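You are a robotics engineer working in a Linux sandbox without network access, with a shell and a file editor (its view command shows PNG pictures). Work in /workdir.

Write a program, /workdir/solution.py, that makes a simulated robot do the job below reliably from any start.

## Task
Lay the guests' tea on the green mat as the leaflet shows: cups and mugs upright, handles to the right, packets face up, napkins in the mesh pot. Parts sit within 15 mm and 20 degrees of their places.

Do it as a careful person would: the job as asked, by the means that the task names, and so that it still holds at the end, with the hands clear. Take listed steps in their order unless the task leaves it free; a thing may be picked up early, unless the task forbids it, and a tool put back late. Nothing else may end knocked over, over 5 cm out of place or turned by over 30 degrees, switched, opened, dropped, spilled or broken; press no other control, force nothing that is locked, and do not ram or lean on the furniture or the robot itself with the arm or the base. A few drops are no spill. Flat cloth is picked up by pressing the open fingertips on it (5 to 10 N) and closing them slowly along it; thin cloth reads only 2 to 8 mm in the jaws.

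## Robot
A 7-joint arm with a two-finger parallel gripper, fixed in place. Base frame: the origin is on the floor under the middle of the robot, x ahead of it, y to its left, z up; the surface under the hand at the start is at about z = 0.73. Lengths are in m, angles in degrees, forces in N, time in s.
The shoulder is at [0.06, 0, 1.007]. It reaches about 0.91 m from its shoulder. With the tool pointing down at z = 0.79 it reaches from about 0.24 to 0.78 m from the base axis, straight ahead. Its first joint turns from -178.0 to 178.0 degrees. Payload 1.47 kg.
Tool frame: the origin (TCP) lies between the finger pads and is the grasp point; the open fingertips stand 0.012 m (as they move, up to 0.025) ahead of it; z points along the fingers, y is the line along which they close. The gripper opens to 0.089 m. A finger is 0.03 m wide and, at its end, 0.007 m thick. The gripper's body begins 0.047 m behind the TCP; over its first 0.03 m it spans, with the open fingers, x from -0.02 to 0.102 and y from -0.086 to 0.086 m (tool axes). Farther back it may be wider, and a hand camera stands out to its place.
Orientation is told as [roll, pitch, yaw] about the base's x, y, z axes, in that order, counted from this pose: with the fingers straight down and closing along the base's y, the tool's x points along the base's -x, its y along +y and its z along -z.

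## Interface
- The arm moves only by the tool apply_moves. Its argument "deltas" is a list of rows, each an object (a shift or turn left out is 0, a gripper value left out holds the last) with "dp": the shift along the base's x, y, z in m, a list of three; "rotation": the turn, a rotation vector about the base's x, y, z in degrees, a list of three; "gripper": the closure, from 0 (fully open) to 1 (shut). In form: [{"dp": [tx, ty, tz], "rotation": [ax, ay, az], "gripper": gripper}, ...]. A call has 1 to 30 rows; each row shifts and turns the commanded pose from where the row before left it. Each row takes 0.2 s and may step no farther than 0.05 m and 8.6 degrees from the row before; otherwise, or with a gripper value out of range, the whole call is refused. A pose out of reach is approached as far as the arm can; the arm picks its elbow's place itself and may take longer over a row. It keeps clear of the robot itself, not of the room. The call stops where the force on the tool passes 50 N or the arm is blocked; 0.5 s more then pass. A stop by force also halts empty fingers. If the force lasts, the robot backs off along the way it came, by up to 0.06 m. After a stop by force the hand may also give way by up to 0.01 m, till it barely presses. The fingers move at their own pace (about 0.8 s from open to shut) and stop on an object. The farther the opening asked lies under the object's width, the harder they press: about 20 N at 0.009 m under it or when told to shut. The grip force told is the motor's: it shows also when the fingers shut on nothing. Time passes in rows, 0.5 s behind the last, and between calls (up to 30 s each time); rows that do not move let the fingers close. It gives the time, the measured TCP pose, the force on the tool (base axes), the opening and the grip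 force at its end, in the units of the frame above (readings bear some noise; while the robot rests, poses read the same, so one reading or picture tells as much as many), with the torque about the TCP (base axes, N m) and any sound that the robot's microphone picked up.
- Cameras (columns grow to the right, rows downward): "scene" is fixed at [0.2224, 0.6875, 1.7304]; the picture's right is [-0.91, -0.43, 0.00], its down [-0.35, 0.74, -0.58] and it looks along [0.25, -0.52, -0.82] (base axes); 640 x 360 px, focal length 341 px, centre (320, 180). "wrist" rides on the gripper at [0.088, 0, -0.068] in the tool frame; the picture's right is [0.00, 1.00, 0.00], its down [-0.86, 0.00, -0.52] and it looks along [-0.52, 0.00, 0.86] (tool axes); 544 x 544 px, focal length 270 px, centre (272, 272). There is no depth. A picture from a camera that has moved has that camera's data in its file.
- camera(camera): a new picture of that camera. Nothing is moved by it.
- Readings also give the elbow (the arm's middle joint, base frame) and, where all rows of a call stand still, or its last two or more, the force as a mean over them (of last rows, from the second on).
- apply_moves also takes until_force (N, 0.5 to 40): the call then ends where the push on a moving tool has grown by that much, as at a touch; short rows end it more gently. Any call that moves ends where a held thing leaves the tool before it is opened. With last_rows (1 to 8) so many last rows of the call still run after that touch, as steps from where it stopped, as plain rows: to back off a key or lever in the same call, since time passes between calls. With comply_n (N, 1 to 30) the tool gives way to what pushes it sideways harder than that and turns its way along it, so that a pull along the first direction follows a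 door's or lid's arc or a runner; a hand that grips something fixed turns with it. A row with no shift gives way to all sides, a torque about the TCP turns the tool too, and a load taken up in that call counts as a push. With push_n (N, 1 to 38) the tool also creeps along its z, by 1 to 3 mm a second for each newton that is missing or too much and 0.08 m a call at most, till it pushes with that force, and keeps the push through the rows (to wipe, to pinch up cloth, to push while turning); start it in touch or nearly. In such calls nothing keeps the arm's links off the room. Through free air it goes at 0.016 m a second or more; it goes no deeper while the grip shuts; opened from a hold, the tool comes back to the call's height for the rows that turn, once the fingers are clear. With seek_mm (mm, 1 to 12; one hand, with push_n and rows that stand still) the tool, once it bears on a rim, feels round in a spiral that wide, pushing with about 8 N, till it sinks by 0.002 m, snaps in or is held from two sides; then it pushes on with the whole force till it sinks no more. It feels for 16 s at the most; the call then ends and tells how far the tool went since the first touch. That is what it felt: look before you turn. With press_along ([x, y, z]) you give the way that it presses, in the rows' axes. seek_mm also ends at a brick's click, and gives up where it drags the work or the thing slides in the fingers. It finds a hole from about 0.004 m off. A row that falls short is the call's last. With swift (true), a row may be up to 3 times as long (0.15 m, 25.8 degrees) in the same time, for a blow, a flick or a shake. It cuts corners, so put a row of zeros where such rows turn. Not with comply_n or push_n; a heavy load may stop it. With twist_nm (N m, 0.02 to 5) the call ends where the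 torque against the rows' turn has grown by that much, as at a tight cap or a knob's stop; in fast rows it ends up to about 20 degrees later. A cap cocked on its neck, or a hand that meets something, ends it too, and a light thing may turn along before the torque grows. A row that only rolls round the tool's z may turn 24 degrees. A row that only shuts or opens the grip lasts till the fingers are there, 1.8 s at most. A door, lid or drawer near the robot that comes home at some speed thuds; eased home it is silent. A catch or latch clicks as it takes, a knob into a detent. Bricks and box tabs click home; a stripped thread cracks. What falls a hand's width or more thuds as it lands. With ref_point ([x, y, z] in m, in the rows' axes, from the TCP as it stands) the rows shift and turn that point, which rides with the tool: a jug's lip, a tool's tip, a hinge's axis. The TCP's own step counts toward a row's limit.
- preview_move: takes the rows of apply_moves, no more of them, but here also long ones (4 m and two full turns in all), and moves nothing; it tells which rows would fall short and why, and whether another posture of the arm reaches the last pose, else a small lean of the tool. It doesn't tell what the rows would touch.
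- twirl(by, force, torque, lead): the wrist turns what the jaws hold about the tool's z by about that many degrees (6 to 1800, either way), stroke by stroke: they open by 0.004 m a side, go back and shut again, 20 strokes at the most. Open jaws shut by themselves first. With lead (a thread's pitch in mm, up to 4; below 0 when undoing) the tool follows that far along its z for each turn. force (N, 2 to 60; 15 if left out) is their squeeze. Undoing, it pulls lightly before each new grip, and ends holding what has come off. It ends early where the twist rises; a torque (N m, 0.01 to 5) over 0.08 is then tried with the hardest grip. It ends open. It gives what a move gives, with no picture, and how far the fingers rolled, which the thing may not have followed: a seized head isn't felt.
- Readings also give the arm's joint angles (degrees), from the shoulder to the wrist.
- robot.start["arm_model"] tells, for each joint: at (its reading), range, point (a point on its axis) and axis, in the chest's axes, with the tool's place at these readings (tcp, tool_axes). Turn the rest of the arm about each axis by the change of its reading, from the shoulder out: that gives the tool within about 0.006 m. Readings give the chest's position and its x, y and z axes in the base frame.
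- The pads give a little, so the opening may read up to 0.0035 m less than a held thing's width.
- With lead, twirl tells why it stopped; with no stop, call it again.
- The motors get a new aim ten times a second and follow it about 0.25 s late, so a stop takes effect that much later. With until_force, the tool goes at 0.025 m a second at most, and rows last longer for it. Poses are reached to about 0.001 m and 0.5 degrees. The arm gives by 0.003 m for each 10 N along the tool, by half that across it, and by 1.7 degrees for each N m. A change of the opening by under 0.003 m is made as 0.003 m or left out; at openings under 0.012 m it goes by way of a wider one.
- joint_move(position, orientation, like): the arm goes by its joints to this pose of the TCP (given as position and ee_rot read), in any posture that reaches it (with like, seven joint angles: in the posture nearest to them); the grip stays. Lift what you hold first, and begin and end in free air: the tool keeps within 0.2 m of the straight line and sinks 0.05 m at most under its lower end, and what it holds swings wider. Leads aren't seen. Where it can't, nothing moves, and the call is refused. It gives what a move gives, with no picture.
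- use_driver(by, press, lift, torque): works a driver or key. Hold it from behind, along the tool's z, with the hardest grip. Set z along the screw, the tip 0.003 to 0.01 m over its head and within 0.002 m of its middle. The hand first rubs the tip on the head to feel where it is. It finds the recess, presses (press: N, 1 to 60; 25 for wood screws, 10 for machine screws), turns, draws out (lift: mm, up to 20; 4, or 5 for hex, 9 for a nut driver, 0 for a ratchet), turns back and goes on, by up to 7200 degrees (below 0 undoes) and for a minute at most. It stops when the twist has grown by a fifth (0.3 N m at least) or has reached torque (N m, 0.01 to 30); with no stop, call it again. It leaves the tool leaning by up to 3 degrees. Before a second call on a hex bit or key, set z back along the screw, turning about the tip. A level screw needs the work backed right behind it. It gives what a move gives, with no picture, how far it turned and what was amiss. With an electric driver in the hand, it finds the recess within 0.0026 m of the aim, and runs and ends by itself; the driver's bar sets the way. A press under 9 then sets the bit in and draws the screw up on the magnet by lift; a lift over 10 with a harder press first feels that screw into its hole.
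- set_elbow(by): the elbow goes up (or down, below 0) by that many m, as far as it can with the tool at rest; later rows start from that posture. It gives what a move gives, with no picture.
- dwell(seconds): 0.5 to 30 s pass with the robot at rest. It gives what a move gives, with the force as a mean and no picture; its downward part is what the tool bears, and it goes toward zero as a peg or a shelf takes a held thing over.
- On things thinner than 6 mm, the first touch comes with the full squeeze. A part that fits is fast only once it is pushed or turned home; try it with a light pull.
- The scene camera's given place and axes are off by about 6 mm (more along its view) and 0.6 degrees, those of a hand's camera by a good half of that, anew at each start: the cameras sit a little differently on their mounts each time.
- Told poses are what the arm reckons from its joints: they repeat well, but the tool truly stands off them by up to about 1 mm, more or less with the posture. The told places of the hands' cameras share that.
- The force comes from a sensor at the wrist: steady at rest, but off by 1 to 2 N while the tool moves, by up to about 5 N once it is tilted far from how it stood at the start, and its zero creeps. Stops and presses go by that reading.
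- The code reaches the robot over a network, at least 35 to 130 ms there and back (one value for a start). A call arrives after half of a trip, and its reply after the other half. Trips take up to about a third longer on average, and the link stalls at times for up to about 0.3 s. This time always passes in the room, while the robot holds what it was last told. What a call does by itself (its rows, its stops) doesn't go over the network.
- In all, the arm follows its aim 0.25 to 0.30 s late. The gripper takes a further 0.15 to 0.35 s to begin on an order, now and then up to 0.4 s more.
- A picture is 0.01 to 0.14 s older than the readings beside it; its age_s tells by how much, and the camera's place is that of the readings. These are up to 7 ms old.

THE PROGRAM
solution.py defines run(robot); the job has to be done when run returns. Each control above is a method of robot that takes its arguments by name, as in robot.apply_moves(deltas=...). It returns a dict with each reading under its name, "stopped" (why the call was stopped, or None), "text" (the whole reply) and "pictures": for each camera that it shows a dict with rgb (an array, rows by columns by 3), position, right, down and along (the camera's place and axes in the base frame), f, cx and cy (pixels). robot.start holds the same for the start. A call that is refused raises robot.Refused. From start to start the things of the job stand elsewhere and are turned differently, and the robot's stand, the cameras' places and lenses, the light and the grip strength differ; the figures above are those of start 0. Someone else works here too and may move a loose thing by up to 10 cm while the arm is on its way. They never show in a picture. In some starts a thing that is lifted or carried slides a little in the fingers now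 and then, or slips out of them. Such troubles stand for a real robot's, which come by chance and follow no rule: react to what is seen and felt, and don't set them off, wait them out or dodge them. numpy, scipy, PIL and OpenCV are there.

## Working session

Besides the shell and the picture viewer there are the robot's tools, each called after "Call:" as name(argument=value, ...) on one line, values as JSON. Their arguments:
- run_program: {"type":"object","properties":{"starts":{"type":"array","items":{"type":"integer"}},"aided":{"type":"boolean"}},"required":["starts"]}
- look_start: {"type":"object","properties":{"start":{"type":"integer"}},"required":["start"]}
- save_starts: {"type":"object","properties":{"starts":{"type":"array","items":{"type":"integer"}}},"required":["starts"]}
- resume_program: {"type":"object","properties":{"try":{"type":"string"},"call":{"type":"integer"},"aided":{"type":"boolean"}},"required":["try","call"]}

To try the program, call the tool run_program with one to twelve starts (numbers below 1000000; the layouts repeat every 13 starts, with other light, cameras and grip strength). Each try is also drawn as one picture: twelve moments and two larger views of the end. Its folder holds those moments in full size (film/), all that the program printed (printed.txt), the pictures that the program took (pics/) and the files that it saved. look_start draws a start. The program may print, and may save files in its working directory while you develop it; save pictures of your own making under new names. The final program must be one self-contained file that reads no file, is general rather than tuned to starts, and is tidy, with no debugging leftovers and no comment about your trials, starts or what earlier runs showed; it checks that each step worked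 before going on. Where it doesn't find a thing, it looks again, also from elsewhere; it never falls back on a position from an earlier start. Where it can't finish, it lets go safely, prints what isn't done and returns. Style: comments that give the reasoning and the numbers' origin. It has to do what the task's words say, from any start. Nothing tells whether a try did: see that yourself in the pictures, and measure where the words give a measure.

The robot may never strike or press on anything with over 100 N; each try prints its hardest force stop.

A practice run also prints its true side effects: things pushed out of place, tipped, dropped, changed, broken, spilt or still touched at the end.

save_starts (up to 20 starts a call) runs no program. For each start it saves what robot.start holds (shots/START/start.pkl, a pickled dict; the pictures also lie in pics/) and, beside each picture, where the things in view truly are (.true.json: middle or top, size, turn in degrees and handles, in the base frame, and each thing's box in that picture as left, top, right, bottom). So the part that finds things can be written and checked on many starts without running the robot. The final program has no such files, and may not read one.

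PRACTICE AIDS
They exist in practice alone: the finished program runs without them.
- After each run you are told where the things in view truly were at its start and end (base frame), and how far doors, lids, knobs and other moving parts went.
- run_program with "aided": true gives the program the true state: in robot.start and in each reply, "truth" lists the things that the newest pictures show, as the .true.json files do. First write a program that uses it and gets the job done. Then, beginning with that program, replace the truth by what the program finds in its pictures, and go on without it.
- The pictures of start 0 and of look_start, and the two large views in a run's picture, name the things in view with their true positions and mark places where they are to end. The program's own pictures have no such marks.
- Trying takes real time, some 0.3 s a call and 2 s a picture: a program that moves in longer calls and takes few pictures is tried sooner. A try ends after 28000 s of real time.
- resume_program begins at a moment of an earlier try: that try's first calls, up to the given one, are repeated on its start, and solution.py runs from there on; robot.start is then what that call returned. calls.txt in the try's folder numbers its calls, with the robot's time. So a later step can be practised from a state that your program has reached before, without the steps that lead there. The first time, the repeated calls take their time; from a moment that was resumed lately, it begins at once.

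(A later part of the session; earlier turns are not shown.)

Call:
run_program(starts=[13,14,15,16,17,18,20,21,22,23,24,25], aided=true)

```text
start 13: the program ran to its end; ended at 51 s after 22 calls; force stops 0; side effects: none; picture: runs/011_start13/film.png
truly, at the start (base frame, m): banded saucer middle [0.387, -0.179, 0.74], turned -131.0 degrees; banded cup middle [0.37, 0.491, 0.762], turned -168.0 degrees; banded mug middle [0.476, 0.503, 0.77], turned -168.0 degrees; brass spoon middle [0.465, 0.272, 0.737], turned 135.0 degrees; banded saucer middle [0.386, -0.351, 0.74], turned -64.0 degrees; banded cup middle [0.38, 0.399, 0.762], turned -177.0 degrees; banded mug middle [0.487, 0.411, 0.77], turned -177.0 degrees; brass spoon middle [0.66, 0.597, 0.733], turned 6.0 degrees; orange snack packet middle [0.544, -0.282, 0.741], turned -96.0 degrees; purple snack packet middle [0.594, -0.363, 0.741], turned 91.0 degrees; blue snack packet middle [0.558, -0.186, 0.741], turned -82.0 degrees; small mesh pot middle [0.747, 0.397, 0.774], turned 27.0 degrees; napkin bundle middle [0.753, -0.231, 0.739], turned 0.0 degrees; green tea mat middle [0.477, 0.085, 0.732], turned -90.0 degrees
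truly, at the end (base frame, m): banded saucer middle [0.387, -0.179, 0.74], turned -131.0 degrees; banded cup middle [0.37, 0.491, 0.762], turned -168.0 degrees; banded mug middle [0.476, 0.503, 0.77], turned -168.0 degrees; brass spoon middle [0.465, 0.272, 0.737], turned 135.0 degrees; banded saucer middle [0.386, -0.351, 0.74], turned -64.0 degrees; banded cup middle [0.38, 0.399, 0.762], turned -177.0 degrees; banded mug middle [0.487, 0.411, 0.77], turned -177.0 degrees; brass spoon middle [0.66, 0.597, 0.733], turned 6.0 degrees; orange snack packet middle [0.544, -0.282, 0.741], turned -96.0 degrees; purple snack packet middle [0.594, -0.363, 0.741], turned 91.0 degrees; blue snack packet middle [0.558, -0.186, 0.741], turned -82.0 degrees; small mesh pot middle [0.747, 0.397, 0.774], turned 27.0 degrees; napkin bundle middle [0.753, -0.231, 0.739], turned 0.0 degrees; cup tray middle [0.433, 0.452, 0.738], turned -84.0 degrees; red brittle carton middle [0.445, 0.643, 0.738], turned 2.0 degrees; spoon rest middle [0.611, 0.479, 0.735], turned -90.0 degrees

start 14: the program ran to its end; ended at 52 s after 22 calls; force stops 0; side effects: none; picture: runs/011_start14/film.png
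truly, at the start (base frame, m): banded saucer middle [0.327, -0.25, 0.74], turned 180.0 degrees; banded cup middle [0.308, 0.443, 0.762], turned -172.0 degrees; banded mug middle [0.415, 0.446, 0.77], turned -172.0 degrees; brass spoon middle [0.784, 0.28, 0.733], turned 166.0 degrees; banded saucer middle [0.32, -0.4, 0.74], turned 152.0 degrees; banded cup middle [0.311, 0.351, 0.762], turned 179.0 degrees; banded mug middle [0.418, 0.354, 0.77], turned 179.0 degrees; brass spoon middle [0.39, 0.183, 0.737], turned 85.0 degrees; orange snack packet middle [0.492, -0.308, 0.741], turned -88.0 degrees; purple snack packet middle [0.491, -0.41, 0.741], turned -90.0 degrees; blue snack packet middle [0.504, -0.223, 0.741], turned -89.0 degrees; small mesh pot middle [0.579, 0.309, 0.774], turned 166.0 degrees; napkin bundle middle [0.628, -0.34, 0.739], turned -13.0 degrees; green tea mat middle [0.427, 0.035, 0.732], turned -90.0 degrees; tea setting leaflet middle [0.736, 0.016, 0.863], turned -98.0 degrees
truly, at the end (base frame, m): banded saucer middle [0.327, -0.25, 0.74], turned 180.0 degrees; banded cup middle [0.308, 0.443, 0.762], turned -172.0 degrees; banded mug middle [0.415, 0.446, 0.77], turned -172.0 degrees; brass spoon middle [0.784, 0.28, 0.733], turned 166.0 degrees; banded saucer middle [0.32, -0.4, 0.74], turned 152.0 degrees; banded cup middle [0.311, 0.351, 0.762], turned 179.0 degrees; banded mug middle [0.418, 0.354, 0.77], turned 179.0 degrees; brass spoon middle [0.39, 0.183, 0.737], turned 85.0 degrees; orange snack packet middle [0.492, -0.308, 0.741], turned -88.0 degrees; purple snack packet middle [0.491, -0.41, 0.741], turned -90.0 degrees; blue snack packet middle [0.504, -0.223, 0.741], turned -89.0 degrees; small mesh pot middle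 [0.579, 0.309, 0.774], turned 166.0 degrees; napkin bundle middle [0.628, -0.34, 0.739], turned -13.0 degrees; cup tray middle [0.368, 0.399, 0.738], turned -88.0 degrees; red brittle carton middle [0.395, 0.593, 0.738], turned 2.0 degrees; spoon rest middle [0.561, 0.429, 0.735], turned -90.0 degrees

start 15: the program ran to its end; ended at 49 s after 22 calls; force stops 0; side effects: none; picture: runs/011_start15/film.png
truly, at the start (base frame, m): banded saucer middle [0.324, -0.21, 0.74], turned 168.0 degrees; banded cup middle [0.316, 0.457, 0.762], turned -174.0 degrees; banded mug middle [0.423, 0.457, 0.77], turned -174.0 degrees; brass spoon middle [0.528, 0.197, 0.737], turned 160.0 degrees; banded saucer middle [0.326, -0.366, 0.74], turned 60.0 degrees; banded cup middle [0.316, 0.365, 0.762], turned 177.0 degrees; banded mug middle [0.423, 0.365, 0.77], turned 177.0 degrees; brass spoon middle [0.729, 0.415, 0.736], turned -177.0 degrees; orange snack packet middle [0.477, -0.267, 0.741], turned -90.0 degrees; purple snack packet middle [0.502, -0.355, 0.741], turned -100.0 degrees; blue snack packet middle [0.504, -0.175, 0.741], turned -87.0 degrees; small mesh pot middle [0.559, 0.371, 0.774], turned 173.0 degrees; napkin bundle middle [0.694, -0.246, 0.739], turned 32.0 degrees; green tea mat middle [0.427, 0.085, 0.732], turned -90.0 degrees; tea setting leaflet middle [0.716, 0.125, 0.863], turned -91.0 degrees
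truly, at the end (base frame, m): banded saucer middle [0.324, -0.21, 0.74], turned 168.0 degrees; banded cup middle [0.316, 0.457, 0.762], turned -174.0 degrees; banded mug middle [0.423, 0.457, 0.77], turned -174.0 degrees; brass spoon middle [0.528, 0.197, 0.737], turned 160.0 degrees; banded saucer middle [0.326, -0.366, 0.74], turned 60.0 degrees; banded cup middle [0.316, 0.365, 0.762], turned 177.0 degrees; banded mug middle [0.423, 0.365, 0.77], turned 177.0 degrees; brass spoon middle [0.729, 0.415, 0.736], turned -177.0 degrees; orange snack packet middle [0.477, -0.267, 0.741], turned -90.0 degrees; purple snack packet middle [0.502, -0.355, 0.741], turned -100.0 degrees; blue snack packet middle [0.504, -0.175, 0.741], turned -87.0 degrees; small mesh pot middle [0.559, 0.371, 0.774], turned 173.0 degrees; napkin bundle middle [0.694, -0.246, 0.739], turned 32.0 degrees; cup tray middle [0.374, 0.411, 0.738], turned -90.0 degrees; red brittle carton middle [0.395, 0.643, 0.738], turned 2.0 degrees; yellow mailer right inner wall middle [0.392, 0.728, 0.731], turned to 0.0 degrees (shut 90.0, open 0.0)
truly, parts that move: yellow mailer right inner wall turns from 90 (shut) to 0 (open) degrees: 0 at the start, 0 to 0 on the way, 0 at the end; yellow mailer right wall top turns from 90 (shut) to 0 (open) degrees: 0 at the start, 0 to 0 on the way, 0 at the end

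start 16: the program ran to its end; ended at 52 s after 22 calls; force stops 0; side effects: none; picture: runs/011_start16/film.png
truly, at the start (base frame, m): banded saucer middle [0.345, -0.268, 0.74], turned -121.0 degrees; banded cup middle [0.32, 0.4, 0.762], turned -169.0 degrees; banded mug middle [0.427, 0.408, 0.77], turned -169.0 degrees; brass spoon middle [0.666, 0.346, 0.733], turned -115.0 degrees; banded saucer middle [0.314, -0.433, 0.74], turned 41.0 degrees; banded cup middle [0.327, 0.308, 0.762], turned -178.0 degrees; banded mug middle [0.434, 0.317, 0.77], turned -178.0 degrees; brass spoon middle [0.499, 0.116, 0.737], turned -126.0 degrees; orange snack packet middle [0.506, -0.366, 0.741], turned -88.0 degrees; purple snack packet middle [0.483, -0.451, 0.741], turned -84.0 degrees; blue snack packet middle [0.499, -0.289, 0.741], turned -89.0 degrees; small mesh pot middle [0.573, 0.278, 0.774], turned -176.0 degrees; napkin bundle middle [0.662, -0.337, 0.739], turned -26.0 degrees; green tea mat middle [0.427, -0.015, 0.732], turned -90.0 degrees; cup tray middle [0.381, 0.359, 0.738], turned -85.0 degrees; tea setting leaflet middle [0.702, 0.003, 0.863], turned -90.0 degrees
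truly, at the end (base frame, m): banded saucer middle [0.345, -0.268, 0.74], turned -121.0 degrees; banded cup middle [0.32, 0.4, 0.762], turned -169.0 degrees; banded mug middle [0.427, 0.408, 0.77], turned -169.0 degrees; brass spoon middle [0.666, 0.346, 0.733], turned -115.0 degrees; banded saucer middle [0.314, -0.433, 0.74], turned 41.0 degrees; banded cup middle [0.327, 0.308, 0.762], turned -178.0 degrees; banded mug middle [0.434, 0.317, 0.77], turned -178.0 degrees; brass spoon middle [0.499, 0.116, 0.737], turned -126.0 degrees; orange snack packet middle [0.506, -0.366, 0.741], turned -88.0 degrees; purple snack packet middle [0.483, -0.451, 0.741], turned -84.0 degrees; blue snack packet middle [0.499, -0.289, 0.741], turned -89.0 degrees; small mesh pot middle [0.573, 0.278, 0.774], turned -176.0 degrees; napkin bundle middle [0.662, -0.337, 0.739], turned -26.0 degrees; cup tray middle [0.381, 0.359, 0.738], turned -85.0 degrees; red brittle carton middle [0.395, 0.543, 0.738], turned 2.0 degrees; spoon rest middle [0.561, 0.379, 0.735], turned -90.0 degrees

start 17: the program ran to its end; ended at 50 s after 22 calls; force stops 0; side effects: none; picture: runs/011_start17/film.png
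truly, at the start (base frame, m): banded saucer middle [0.34, -0.147, 0.74], turned 180.0 degrees; banded cup middle [0.317, 0.515, 0.762], turned -172.0 degrees; banded mug middle [0.424, 0.518, 0.77], turned -172.0 degrees; brass spoon middle [0.475, 0.236, 0.737], turned -160.0 degrees; banded saucer middle [0.346, -0.291, 0.74], turned -128.0 degrees; banded cup middle [0.32, 0.423, 0.762], turned 179.0 degrees; banded mug middle [0.427, 0.426, 0.77], turned 179.0 degrees; brass spoon middle [0.397, 0.307, 0.737], turned 178.0 degrees; orange snack packet middle [0.507, -0.209, 0.741], turned -92.0 degrees; purple snack packet middle [0.522, -0.315, 0.741], turned -90.0 degrees; blue snack packet middle [0.504, -0.123, 0.741], turned -89.0 degrees; small mesh pot middle [0.766, 0.422, 0.774], turned 92.0 degrees; napkin bundle middle [0.722, -0.177, 0.739], turned 27.0 degrees; green tea mat middle [0.427, 0.135, 0.732], turned -90.0 degrees; tea setting leaflet middle [0.719, 0.125, 0.863], turned -93.0 degrees
truly, at the end (base frame, m): banded saucer middle [0.34, -0.147, 0.74], turned 180.0 degrees; banded cup middle [0.317, 0.515, 0.762], turned -172.0 degrees; banded mug middle [0.424, 0.518, 0.77], turned -172.0 degrees; brass spoon middle [0.475, 0.236, 0.737], turned -160.0 degrees; banded saucer middle [0.346, -0.291, 0.74], turned -128.0 degrees; banded cup middle [0.32, 0.423, 0.762], turned 179.0 degrees; banded mug middle [0.427, 0.426, 0.77], turned 179.0 degrees; brass spoon middle [0.397, 0.307, 0.737], turned 178.0 degrees; orange snack packet middle [0.507, -0.209, 0.741], turned -92.0 degrees; purple snack packet middle [0.522, -0.315, 0.741], turned -90.0 degrees; blue snack packet middle [0.504, -0.123, 0.741], turned -89.0 degrees; small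 mesh pot middle [0.766, 0.422, 0.774], turned 92.0 degrees; napkin bundle middle [0.722, -0.177, 0.739], turned 27.0 degrees; cup tray middle [0.376, 0.471, 0.738], turned -88.0 degrees; red brittle carton middle [0.395, 0.693, 0.738], turned 2.0 degrees; spoon rest middle [0.561, 0.529, 0.735], turned -90.0 degrees

start 18: the program ran to its end; ended at 52 s after 22 calls; force stops 0; side effects: none; picture: runs/011_start18/film.png
truly, at the start (base frame, m): banded saucer middle [0.328, -0.231, 0.74], turned -111.0 degrees; banded cup middle [0.326, 0.446, 0.762], turned 178.0 degrees; banded mug middle [0.432, 0.43, 0.77], turned 178.0 degrees; brass spoon middle [0.76, 0.398, 0.733], turned -108.0 degrees; banded saucer middle [0.31, -0.386, 0.74], turned -180.0 degrees; banded cup middle [0.313, 0.354, 0.762], turned 169.0 degrees; banded mug middle [0.419, 0.339, 0.77], turned 169.0 degrees; brass spoon middle [0.554, 0.223, 0.737], turned -150.0 degrees; orange snack packet middle [0.485, -0.306, 0.741], turned -86.0 degrees; purple snack packet middle [0.49, -0.407, 0.741], turned -96.0 degrees; blue snack packet middle [0.504, -0.223, 0.741], turned -89.0 degrees; small mesh pot middle [0.573, 0.319, 0.774], turned -178.0 degrees; napkin bundle middle [0.679, -0.321, 0.739], turned -24.0 degrees; cup tray middle [0.377, 0.392, 0.738], turned -98.0 degrees; green tea mat middle [0.427, 0.035, 0.732], turned -90.0 degrees; spoon rest middle [0.561, 0.429, 0.735], turned -90.0 degrees
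truly, at the end (base frame, m): banded saucer middle [0.328, -0.231, 0.74], turned -111.0 degrees; banded cup middle [0.326, 0.446, 0.762], turned 178.0 degrees; banded mug middle [0.432, 0.43, 0.77], turned 178.0 degrees; brass spoon middle [0.76, 0.398, 0.733], turned -108.0 degrees; banded saucer middle [0.31, -0.386, 0.74], turned -180.0 degrees; banded cup middle [0.313, 0.354, 0.762], turned 169.0 degrees; banded mug middle [0.419, 0.339, 0.77], turned 169.0 degrees; brass spoon middle [0.554, 0.223, 0.737], turned -150.0 degrees; orange snack packet middle [0.485, -0.306, 0.741], turned -86.0 degrees; purple snack packet middle [0.49, -0.407, 0.741], turned -96.0 degrees; blue snack packet middle [0.504, -0.223, 0.741], turned -89.0 degrees; small mesh pot middle [0.573, 0.319, 0.774], turned -178.0 degrees; napkin bundle middle [0.679, -0.321, 0.739], turned -24.0 degrees; cup tray middle [0.377, 0.392, 0.738], turned -98.0 degrees; red brittle carton middle [0.395, 0.593, 0.738], turned 2.0 degrees; spoon rest middle [0.561, 0.429, 0.735], turned -90.0 degrees

start 20: the program ran to its end; ended at 51 s after 22 calls; force stops 0; side effects: none; picture: runs/011_start20/film.png
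truly, at the start (base frame, m): banded saucer middle [0.348, -0.269, 0.74], turned 65.0 degrees; banded cup middle [0.328, 0.454, 0.762], turned -174.0 degrees; banded mug middle [0.435, 0.454, 0.77], turned -174.0 degrees; brass spoon middle [0.551, 0.362, 0.744], turned -83.0 degrees; banded saucer middle [0.384, -0.421, 0.74], turned 73.0 degrees; banded cup middle [0.328, 0.362, 0.762], turned 177.0 degrees; banded mug middle [0.435, 0.362, 0.77], turned 177.0 degrees; brass spoon middle [0.597, 0.518, 0.733], turned -39.0 degrees; orange snack packet middle [0.492, -0.308, 0.741], turned -88.0 degrees; purple snack packet middle [0.611, -0.413, 0.741], turned -90.0 degrees; blue snack packet middle [0.51, -0.223, 0.741], turned -88.0 degrees; small mesh pot middle [0.716, 0.319, 0.774], turned -17.0 degrees; napkin bundle middle [0.723, -0.279, 0.739], turned -28.0 degrees; green tea mat middle [0.427, 0.035, 0.732], turned -90.0 degrees; spoon rest middle [0.572, 0.363, 0.735], turned -83.0 degrees; cup tray middle [0.386, 0.409, 0.738], turned -90.0 degrees
truly, at the end (base frame, m): banded saucer middle [0.348, -0.269, 0.74], turned 65.0 degrees; banded cup middle [0.328, 0.454, 0.762], turned -174.0 degrees; banded mug middle [0.435, 0.454, 0.77], turned -174.0 degrees; brass spoon middle [0.551, 0.362, 0.744], turned -83.0 degrees; banded saucer middle [0.384, -0.421, 0.74], turned 73.0 degrees; banded cup middle [0.328, 0.362, 0.762], turned 177.0 degrees; banded mug middle [0.435, 0.362, 0.77], turned 177.0 degrees; brass spoon middle [0.597, 0.518, 0.733], turned -39.0 degrees; orange snack packet middle [0.492, -0.308, 0.741], turned -88.0 degrees; purple snack packet middle [0.611, -0.413, 0.741], turned -90.0 degrees; blue snack packet middle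 [0.51, -0.223, 0.741], turned -88.0 degrees; small mesh pot middle [0.716, 0.319, 0.774], turned -17.0 degrees; napkin bundle middle [0.723, -0.279, 0.739], turned -28.0 degrees; cup tray middle [0.386, 0.409, 0.738], turned -90.0 degrees; red brittle carton middle [0.395, 0.593, 0.738], turned 2.0 degrees; spoon rest middle [0.572, 0.363, 0.735], turned -83.0 degrees

start 21: the program ran to its end; ended at 52 s after 22 calls; force stops 0; side effects: none; picture: runs/011_start21/film.png
truly, at the start (base frame, m): banded saucer middle [0.359, -0.165, 0.74], turned 178.0 degrees; banded cup middle [0.377, 0.474, 0.762], turned 180.0 degrees; banded mug middle [0.484, 0.463, 0.77], turned 180.0 degrees; brass spoon middle [0.618, 0.397, 0.744], turned -83.0 degrees; banded saucer middle [0.379, -0.323, 0.74], turned -63.0 degrees; banded cup middle [0.367, 0.383, 0.762], turned 171.0 degrees; banded mug middle [0.474, 0.372, 0.77], turned 171.0 degrees; brass spoon middle [0.68, 0.456, 0.733], turned -82.0 degrees; orange snack packet middle [0.539, -0.261, 0.741], turned -92.0 degrees; purple snack packet middle [0.574, -0.362, 0.741], turned -86.0 degrees; blue snack packet middle [0.541, -0.183, 0.741], turned -89.0 degrees; small mesh pot middle [0.749, 0.396, 0.774], turned 77.0 degrees; napkin bundle middle [0.707, -0.237, 0.739], turned -24.0 degrees; green tea mat middle [0.477, 0.085, 0.732], turned -90.0 degrees; tea setting leaflet middle [0.781, 0.062, 0.863], turned -94.0 degrees
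truly, at the end (base frame, m): banded saucer middle [0.359, -0.165, 0.74], turned 178.0 degrees; banded cup middle [0.377, 0.474, 0.762], turned 180.0 degrees; banded mug middle [0.484, 0.463, 0.77], turned 180.0 degrees; brass spoon middle [0.618, 0.397, 0.744], turned -83.0 degrees; banded saucer middle [0.379, -0.323, 0.74], turned -63.0 degrees; banded cup middle [0.367, 0.383, 0.762], turned 171.0 degrees; banded mug middle [0.474, 0.372, 0.77], turned 171.0 degrees; brass spoon middle [0.68, 0.456, 0.733], turned -82.0 degrees; orange snack packet middle [0.539, -0.261, 0.741], turned -92.0 degrees; blue snack packet middle [0.541, -0.183, 0.741], turned -89.0 degrees; small mesh pot middle [0.749, 0.396, 0.774], turned 77.0 degrees; cup tray middle [0.43, 0.423, 0.738], turned -96.0 degrees; red brittle carton middle [0.445, 0.643, 0.738], turned 2.0 degrees; yellow mailer right inner wall middle [0.442, 0.728, 0.731], turned to 0.0 degrees (shut 90.0, open 0.0); spoon rest middle [0.639, 0.398, 0.735], turned -83.0 degrees; yellow mailer right wall top middle [0.442, 0.763, 0.731], turned to 0.0 degrees (shut 90.0, open 0.0)
truly, parts that move: yellow mailer right inner wall turns from 90 (shut) to 0 (open) degrees: 0 at the start, 0 to 0 on the way, 0 at the end; yellow mailer right wall top turns from 90 (shut) to 0 (open) degrees: 0 at the start, 0 to 0 on the way, 0 at the end

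start 22: the program ran to its end; ended at 53 s after 22 calls; force stops 0; side effects: none; picture: runs/011_start22/film.png
truly, at the start (base frame, m): banded saucer middle [0.488, 0.082, 0.74], turned 143.0 degrees; banded cup middle [-0.034, 0.57, 0.762], turned -135.0 degrees; banded mug middle [0.049, 0.637, 0.77], turned -135.0 degrees; brass spoon middle [0.316, 0.773, 0.733], turned -65.0 degrees; banded saucer middle [0.595, -0.027, 0.74], turned -139.0 degrees; banded cup middle [0.023, 0.498, 0.762], turned -144.0 degrees; banded mug middle [0.107, 0.565, 0.77], turned -144.0 degrees; brass spoon middle [0.218, 0.441, 0.737], turned 38.0 degrees; orange snack packet middle [0.654, 0.142, 0.741], turned -41.0 degrees; purple snack packet middle [0.726, 0.077, 0.741], turned -44.0 degrees; blue snack packet middle [0.58, 0.181, 0.741], turned -43.0 degrees; small mesh pot middle [0.255, 0.614, 0.774], turned -139.0 degrees; napkin bundle middle [0.754, 0.225, 0.739], turned 43.0 degrees; green tea mat middle [0.348, 0.327, 0.732], turned -45.0 degrees; cup tray middle [0.04, 0.571, 0.738], turned -51.0 degrees; spoon rest middle [0.164, 0.7, 0.735], turned -45.0 degrees
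truly, at the end (base frame, m): banded saucer middle [0.488, 0.082, 0.74], turned 143.0 degrees; banded cup middle [-0.034, 0.57, 0.762], turned -135.0 degrees; banded mug middle [0.049, 0.637, 0.77], turned -135.0 degrees; banded saucer middle [0.595, -0.027, 0.74], turned -139.0 degrees; banded cup middle [0.023, 0.498, 0.762], turned -144.0 degrees; banded mug middle [0.107, 0.565, 0.77], turned -144.0 degrees; brass spoon middle [0.218, 0.441, 0.737], turned 38.0 degrees; orange snack packet middle [0.654, 0.142, 0.741], turned -41.0 degrees; purple snack packet middle [0.726, 0.077, 0.741], turned -44.0 degrees; blue snack packet middle [0.58, 0.181, 0.741], turned -43.0 degrees; small mesh pot middle [0.255, 0.614, 0.774], turned -139.0 degrees; napkin bundle middle [0.754, 0.225, 0.739], turned 43.0 degrees; cup tray middle [0.04, 0.571, 0.738], turned -51.0 degrees; red brittle carton middle [-0.069, 0.699, 0.738], turned 47.0 degrees; spoon rest middle [0.164, 0.7, 0.735], turned -45.0 degrees; yellow mailer right inner wall middle [-0.132, 0.756, 0.731], turned to 0.0 degrees (shut 90.0, open 0.0)
truly, parts that move: yellow mailer right inner wall turns from 90 (shut) to 0 (open) degrees: 0 at the start, 0 to 0 on the way, 0 at the end

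start 23: the program ran to its end; ended at 52 s after 22 calls; force stops 0; side effects: none; picture: runs/011_start23/film.png
truly, at the start (base frame, m): banded saucer middle [0.313, -0.208, 0.74], turned -81.0 degrees; banded cup middle [0.313, 0.44, 0.762], turned -171.0 degrees; banded mug middle [0.42, 0.445, 0.77], turned -171.0 degrees; brass spoon middle [0.512, 0.162, 0.737], turned -109.0 degrees; banded saucer middle [0.341, -0.377, 0.74], turned 56.0 degrees; banded cup middle [0.317, 0.348, 0.762], turned 180.0 degrees; banded mug middle [0.424, 0.353, 0.77], turned 180.0 degrees; brass spoon middle [0.658, 0.506, 0.733], turned -21.0 degrees; orange snack packet middle [0.495, -0.311, 0.741], turned -91.0 degrees; purple snack packet middle [0.548, -0.413, 0.741], turned -89.0 degrees; blue snack packet middle [0.482, -0.23, 0.741], turned -84.0 degrees; small mesh pot middle [0.556, 0.31, 0.774], turned -178.0 degrees; napkin bundle middle [0.597, -0.267, 0.739], turned 1.0 degrees; cup tray middle [0.373, 0.397, 0.738], turned -87.0 degrees; green tea mat middle [0.427, 0.035, 0.732], turned -90.0 degrees; spoon rest middle [0.561, 0.429, 0.735], turned -90.0 degrees
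truly, at the end (base frame, m): banded saucer middle [0.313, -0.208, 0.74], turned -81.0 degrees; banded cup middle [0.313, 0.44, 0.762], turned -171.0 degrees; banded mug middle [0.42, 0.445, 0.77], turned -171.0 degrees; brass spoon middle [0.512, 0.162, 0.737], turned -109.0 degrees; banded saucer middle [0.341, -0.377, 0.74], turned 56.0 degrees; banded cup middle [0.317, 0.348, 0.762], turned 180.0 degrees; banded mug middle [0.424, 0.353, 0.77], turned 180.0 degrees; brass spoon middle [0.658, 0.506, 0.733], turned -21.0 degrees; orange snack packet middle [0.495, -0.311, 0.741], turned -91.0 degrees; purple snack packet middle [0.548, -0.413, 0.741], turned -89.0 degrees; blue snack packet middle [0.482, -0.23, 0.741], turned -84.0 degrees; small mesh pot middle [0.556, 0.31, 0.774], turned -178.0 degrees; napkin bundle middle [0.597, -0.267, 0.739], turned 1.0 degrees; cup tray middle [0.373, 0.397, 0.738], turned -87.0 degrees; red brittle carton middle [0.395, 0.593, 0.738], turned 2.0 degrees; spoon rest middle [0.561, 0.429, 0.735], turned -90.0 degrees

start 24: the program ran to its end; ended at 51 s after 22 calls; force stops 0; side effects: none; picture: runs/011_start24/film.png
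truly, at the start (base frame, m): banded saucer middle [0.309, -0.305, 0.741], turned 39.0 degrees; banded cup middle [0.32, 0.318, 0.762], turned -177.0 degrees; banded mug middle [0.428, 0.312, 0.77], turned -177.0 degrees; brass spoon middle [0.56, 0.415, 0.743], turned 73.0 degrees; banded saucer middle [0.341, -0.463, 0.74], turned 171.0 degrees; banded cup middle [0.315, 0.226, 0.762], turned 174.0 degrees; banded mug middle [0.423, 0.22, 0.77], turned 174.0 degrees; brass spoon middle [0.743, 0.286, 0.733], turned -125.0 degrees; orange snack packet middle [0.48, -0.406, 0.741], turned -93.0 degrees; purple snack packet middle [0.497, -0.503, 0.741], turned -98.0 degrees; blue snack packet middle [0.504, -0.323, 0.741], turned -89.0 degrees; small mesh pot middle [0.559, 0.225, 0.774], turned 180.0 degrees; napkin bundle middle [0.623, -0.403, 0.739], turned 15.0 degrees; cup tray middle [0.376, 0.269, 0.738], turned -93.0 degrees; green tea mat middle [0.427, -0.065, 0.732], turned -90.0 degrees; spoon rest middle [0.554, 0.361, 0.735], turned -83.0 degrees
truly, at the end (base frame, m): banded saucer middle [0.309, -0.305, 0.741], turned 39.0 degrees; banded cup middle [0.32, 0.318, 0.762], turned -177.0 degrees; banded mug middle [0.428, 0.312, 0.77], turned -177.0 degrees; brass spoon middle [0.56, 0.415, 0.743], turned 73.0 degrees; banded saucer middle [0.341, -0.463, 0.74], turned 171.0 degrees; banded cup middle [0.315, 0.226, 0.762], turned 174.0 degrees; banded mug middle [0.423, 0.22, 0.77], turned 174.0 degrees; brass spoon middle [0.743, 0.286, 0.733], turned -125.0 degrees; orange snack packet middle [0.48, -0.406, 0.741], turned -93.0 degrees; purple snack packet middle [0.497, -0.503, 0.741], turned -98.0 degrees; blue snack packet middle [0.504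, -0.323, 0.741], turned -89.0 degrees; small mesh pot middle [0.559, 0.225, 0.774], turned 180.0 degrees; napkin bundle middle [0.623, -0.403, 0.739], turned 15.0 degrees; cup tray middle [0.376, 0.269, 0.738], turned -93.0 degrees; red brittle carton middle [0.395, 0.493, 0.738], turned 2.0 degrees; spoon rest middle [0.554, 0.361, 0.735], turned -83.0 degrees

start 25: the program ran to its end; ended at 52 s after 22 calls; force stops 0; side effects: none; picture: runs/011_start25/film.png
truly, at the start (base frame, m): banded saucer middle [0.321, -0.28, 0.74], turned 16.0 degrees; banded cup middle [0.321, 0.397, 0.762], turned -174.0 degrees; banded mug middle [0.428, 0.397, 0.77], turned -174.0 degrees; brass spoon middle [0.704, 0.266, 0.733], turned 161.0 degrees; banded saucer middle [0.309, -0.438, 0.74], turned 101.0 degrees; banded cup middle [0.321, 0.304, 0.762], turned 177.0 degrees; banded mug middle [0.429, 0.305, 0.77], turned 177.0 degrees; brass spoon middle [0.535, 0.129, 0.737], turned -173.0 degrees; orange snack packet middle [0.494, -0.365, 0.741], turned -90.0 degrees; purple snack packet middle [0.482, -0.456, 0.741], turned 102.0 degrees; blue snack packet middle [0.49, -0.257, 0.741], turned -102.0 degrees; small mesh pot middle [0.563, 0.267, 0.774], turned -179.0 degrees; napkin bundle middle [0.624, -0.354, 0.739], turned 9.0 degrees; green tea mat middle [0.427, -0.015, 0.732], turned -90.0 degrees; tea setting leaflet middle [0.743, -0.027, 0.863], turned -96.0 degrees; cup tray middle [0.379, 0.351, 0.738], turned -90.0 degrees
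truly, at the end (base frame, m): banded saucer middle [0.321, -0.28, 0.74], turned 16.0 degrees; banded cup middle [0.321, 0.397, 0.762], turned -174.0 degrees; banded mug middle [0.428, 0.397, 0.77], turned -174.0 degrees; brass spoon middle [0.704, 0.266, 0.733], turned 161.0 degrees; banded saucer middle [0.309, -0.438, 0.74], turned 101.0 degrees; banded cup middle [0.321, 0.304, 0.762], turned 177.0 degrees; banded mug middle [0.429, 0.305, 0.77], turned 177.0 degrees; brass spoon middle [0.535, 0.129, 0.737], turned -173.0 degrees; orange snack packet middle [0.494, -0.365, 0.741], turned -90.0 degrees; purple snack packet middle [0.482, -0.456, 0.741], turned 102.0 degrees; blue snack packet middle [0.49, -0.257, 0.741], turned -102.0 degrees; small mesh pot middle [0.563, 0.267, 0.774], turned -179.0 degrees; napkin bundle middle [0.624, -0.354, 0.739], turned 9.0 degrees; cup tray middle [0.379, 0.351, 0.738], turned -90.0 degrees; red brittle carton middle [0.395, 0.543, 0.738], turned 2.0 degrees; spoon rest middle [0.561, 0.379, 0.735], turned -90.0 degrees
```

```bash
cd /workdir && ls -la . src dev runs && cat build.sh
```

```text
.:
total 88
drwxr-xr-x 10 agent agent  4096 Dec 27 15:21 .
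drwxr-xr-x 22 root  root   4096 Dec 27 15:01 ..
drwxr-xr-x  2 agent agent  4096 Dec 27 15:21 __pycache__
-rwxr-xr-x  1 agent agent   251 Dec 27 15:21 build.sh
-rw-r--r--  1 agent agent 14944 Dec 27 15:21 core.py
drwxr-xr-x  2 agent agent  4096 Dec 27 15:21 dev
-rw-r--r--  1 agent agent  1015 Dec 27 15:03 mont.py
drwxr-xr-x  2 agent agent  4096 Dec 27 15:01 pics
drwxr-xr-x 22 agent agent  4096 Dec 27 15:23 runs
drwxr-xr-x 35 agent agent  4096 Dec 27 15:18 shots
-rw-r--r--  1 agent agent 18491 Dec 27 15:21 solution.py
drwxr-xr-x  2 agent agent  4096 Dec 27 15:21 src
drwxr-xr-x  3 agent agent  4096 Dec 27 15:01 start0
drwxr-xr-x  2 agent agent  4096 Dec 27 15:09 view

dev:
total 72
drwxr-xr-x  2 agent agent 4096 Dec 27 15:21 .
drwxr-xr-x 10 agent agent 4096 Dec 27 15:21 ..
-rw-r--r--  1 agent agent 5083 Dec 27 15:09 base.py
-rw-r--r--  1 agent agent 1045 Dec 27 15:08 e1.py
-rw-r--r--  1 agent agent 1201 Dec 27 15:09 e2.py
-rw-r--r--  1 agent agent 1893 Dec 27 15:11 e3.py
-rw-r--r--  1 agent agent 2153 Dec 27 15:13 e4.py
-rw-r--r--  1 agent agent  557 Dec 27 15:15 e5.py
-rw-r--r--  1 agent agent 2163 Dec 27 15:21 e6.py
-rw-r--r--  1 agent agent  816 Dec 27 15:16 g.py
-rwxr-xr-x  1 agent agent  192 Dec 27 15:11 l.sh
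-rw-r--r--  1 agent agent 1099 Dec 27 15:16 m.py
-rw-r--r--  1 agent agent 1091 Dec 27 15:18 m2.py
-rw-r--r--  1 agent agent 1003 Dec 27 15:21 show.py
-rw-r--r--  1 agent agent  521 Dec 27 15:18 t0.py
-rw-r--r--  1 agent agent 1146 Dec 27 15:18 vis0.py
-rw-r--r--  1 agent agent 1384 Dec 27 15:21 wrap.py

runs:
total 88
drwxr-xr-x 22 agent agent 4096 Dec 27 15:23 .
drwxr-xr-x 10 agent agent 4096 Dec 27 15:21 ..
drwxr-xr-x  3 agent agent 4096 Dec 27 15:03 002_start1
drwxr-xr-x  4 agent agent 4096 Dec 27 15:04 003_start1
drwxr-xr-x  4 agent agent 4096 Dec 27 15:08 004_start1
drwxr-xr-x  4 agent agent 4096 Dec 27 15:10 005_start1
drwxr-xr-x  4 agent agent 4096 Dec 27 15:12 006_start1
drwxr-xr-x  4 agent agent 4096 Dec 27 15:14 007_start1
drwxr-xr-x  4 agent agent 4096 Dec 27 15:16 008_start3
drwxr-xr-x  4 agent agent 4096 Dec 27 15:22 010_start19
drwxr-xr-x  4 agent agent 4096 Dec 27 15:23 011_start13
drwxr-xr-x  4 agent agent 4096 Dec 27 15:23 011_start14
drwxr-xr-x  4 agent agent 4096 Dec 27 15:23 011_start15
drwxr-xr-x  4 agent agent 4096 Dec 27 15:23 011_start16
drwxr-xr-x  4 agent agent 4096 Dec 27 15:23 011_start17
drwxr-xr-x  4 agent agent 4096 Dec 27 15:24 011_start18
drwxr-xr-x  4 agent agent 4096 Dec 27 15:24 011_start20
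drwxr-xr-x  4 agent agent 4096 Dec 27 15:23 011_start21
drwxr-xr-x  4 agent agent 4096 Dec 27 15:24 011_start22
drwxr-xr-x  4 agent agent 4096 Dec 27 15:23 011_start23
drwxr-xr-x  4 agent agent 4096 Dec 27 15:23 011_start24
drwxr-xr-x  4 agent agent 4096 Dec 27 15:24 011_start25

src:
total 28
drwxr-xr-x  2 agent agent  4096 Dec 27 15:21 .
drwxr-xr-x 10 agent agent  4096 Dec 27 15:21 ..
-rw-r--r--  1 agent agent  4808 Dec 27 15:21 1_geometry.py
-rw-r--r--  1 agent agent 10136 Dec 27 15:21 2_arm.py
#!/bin/bash
cd /workdir
cat src/[0-9]*.py > core.py
if [ "$1" = dev ]; then shift; cat core.py dev/wrap.py $(for f in "$@"; do echo dev/$f.py; done) > solution.py; else cp core.py solution.py; fi
python3 -m py_compile solution.py && wc -l solution.py
```

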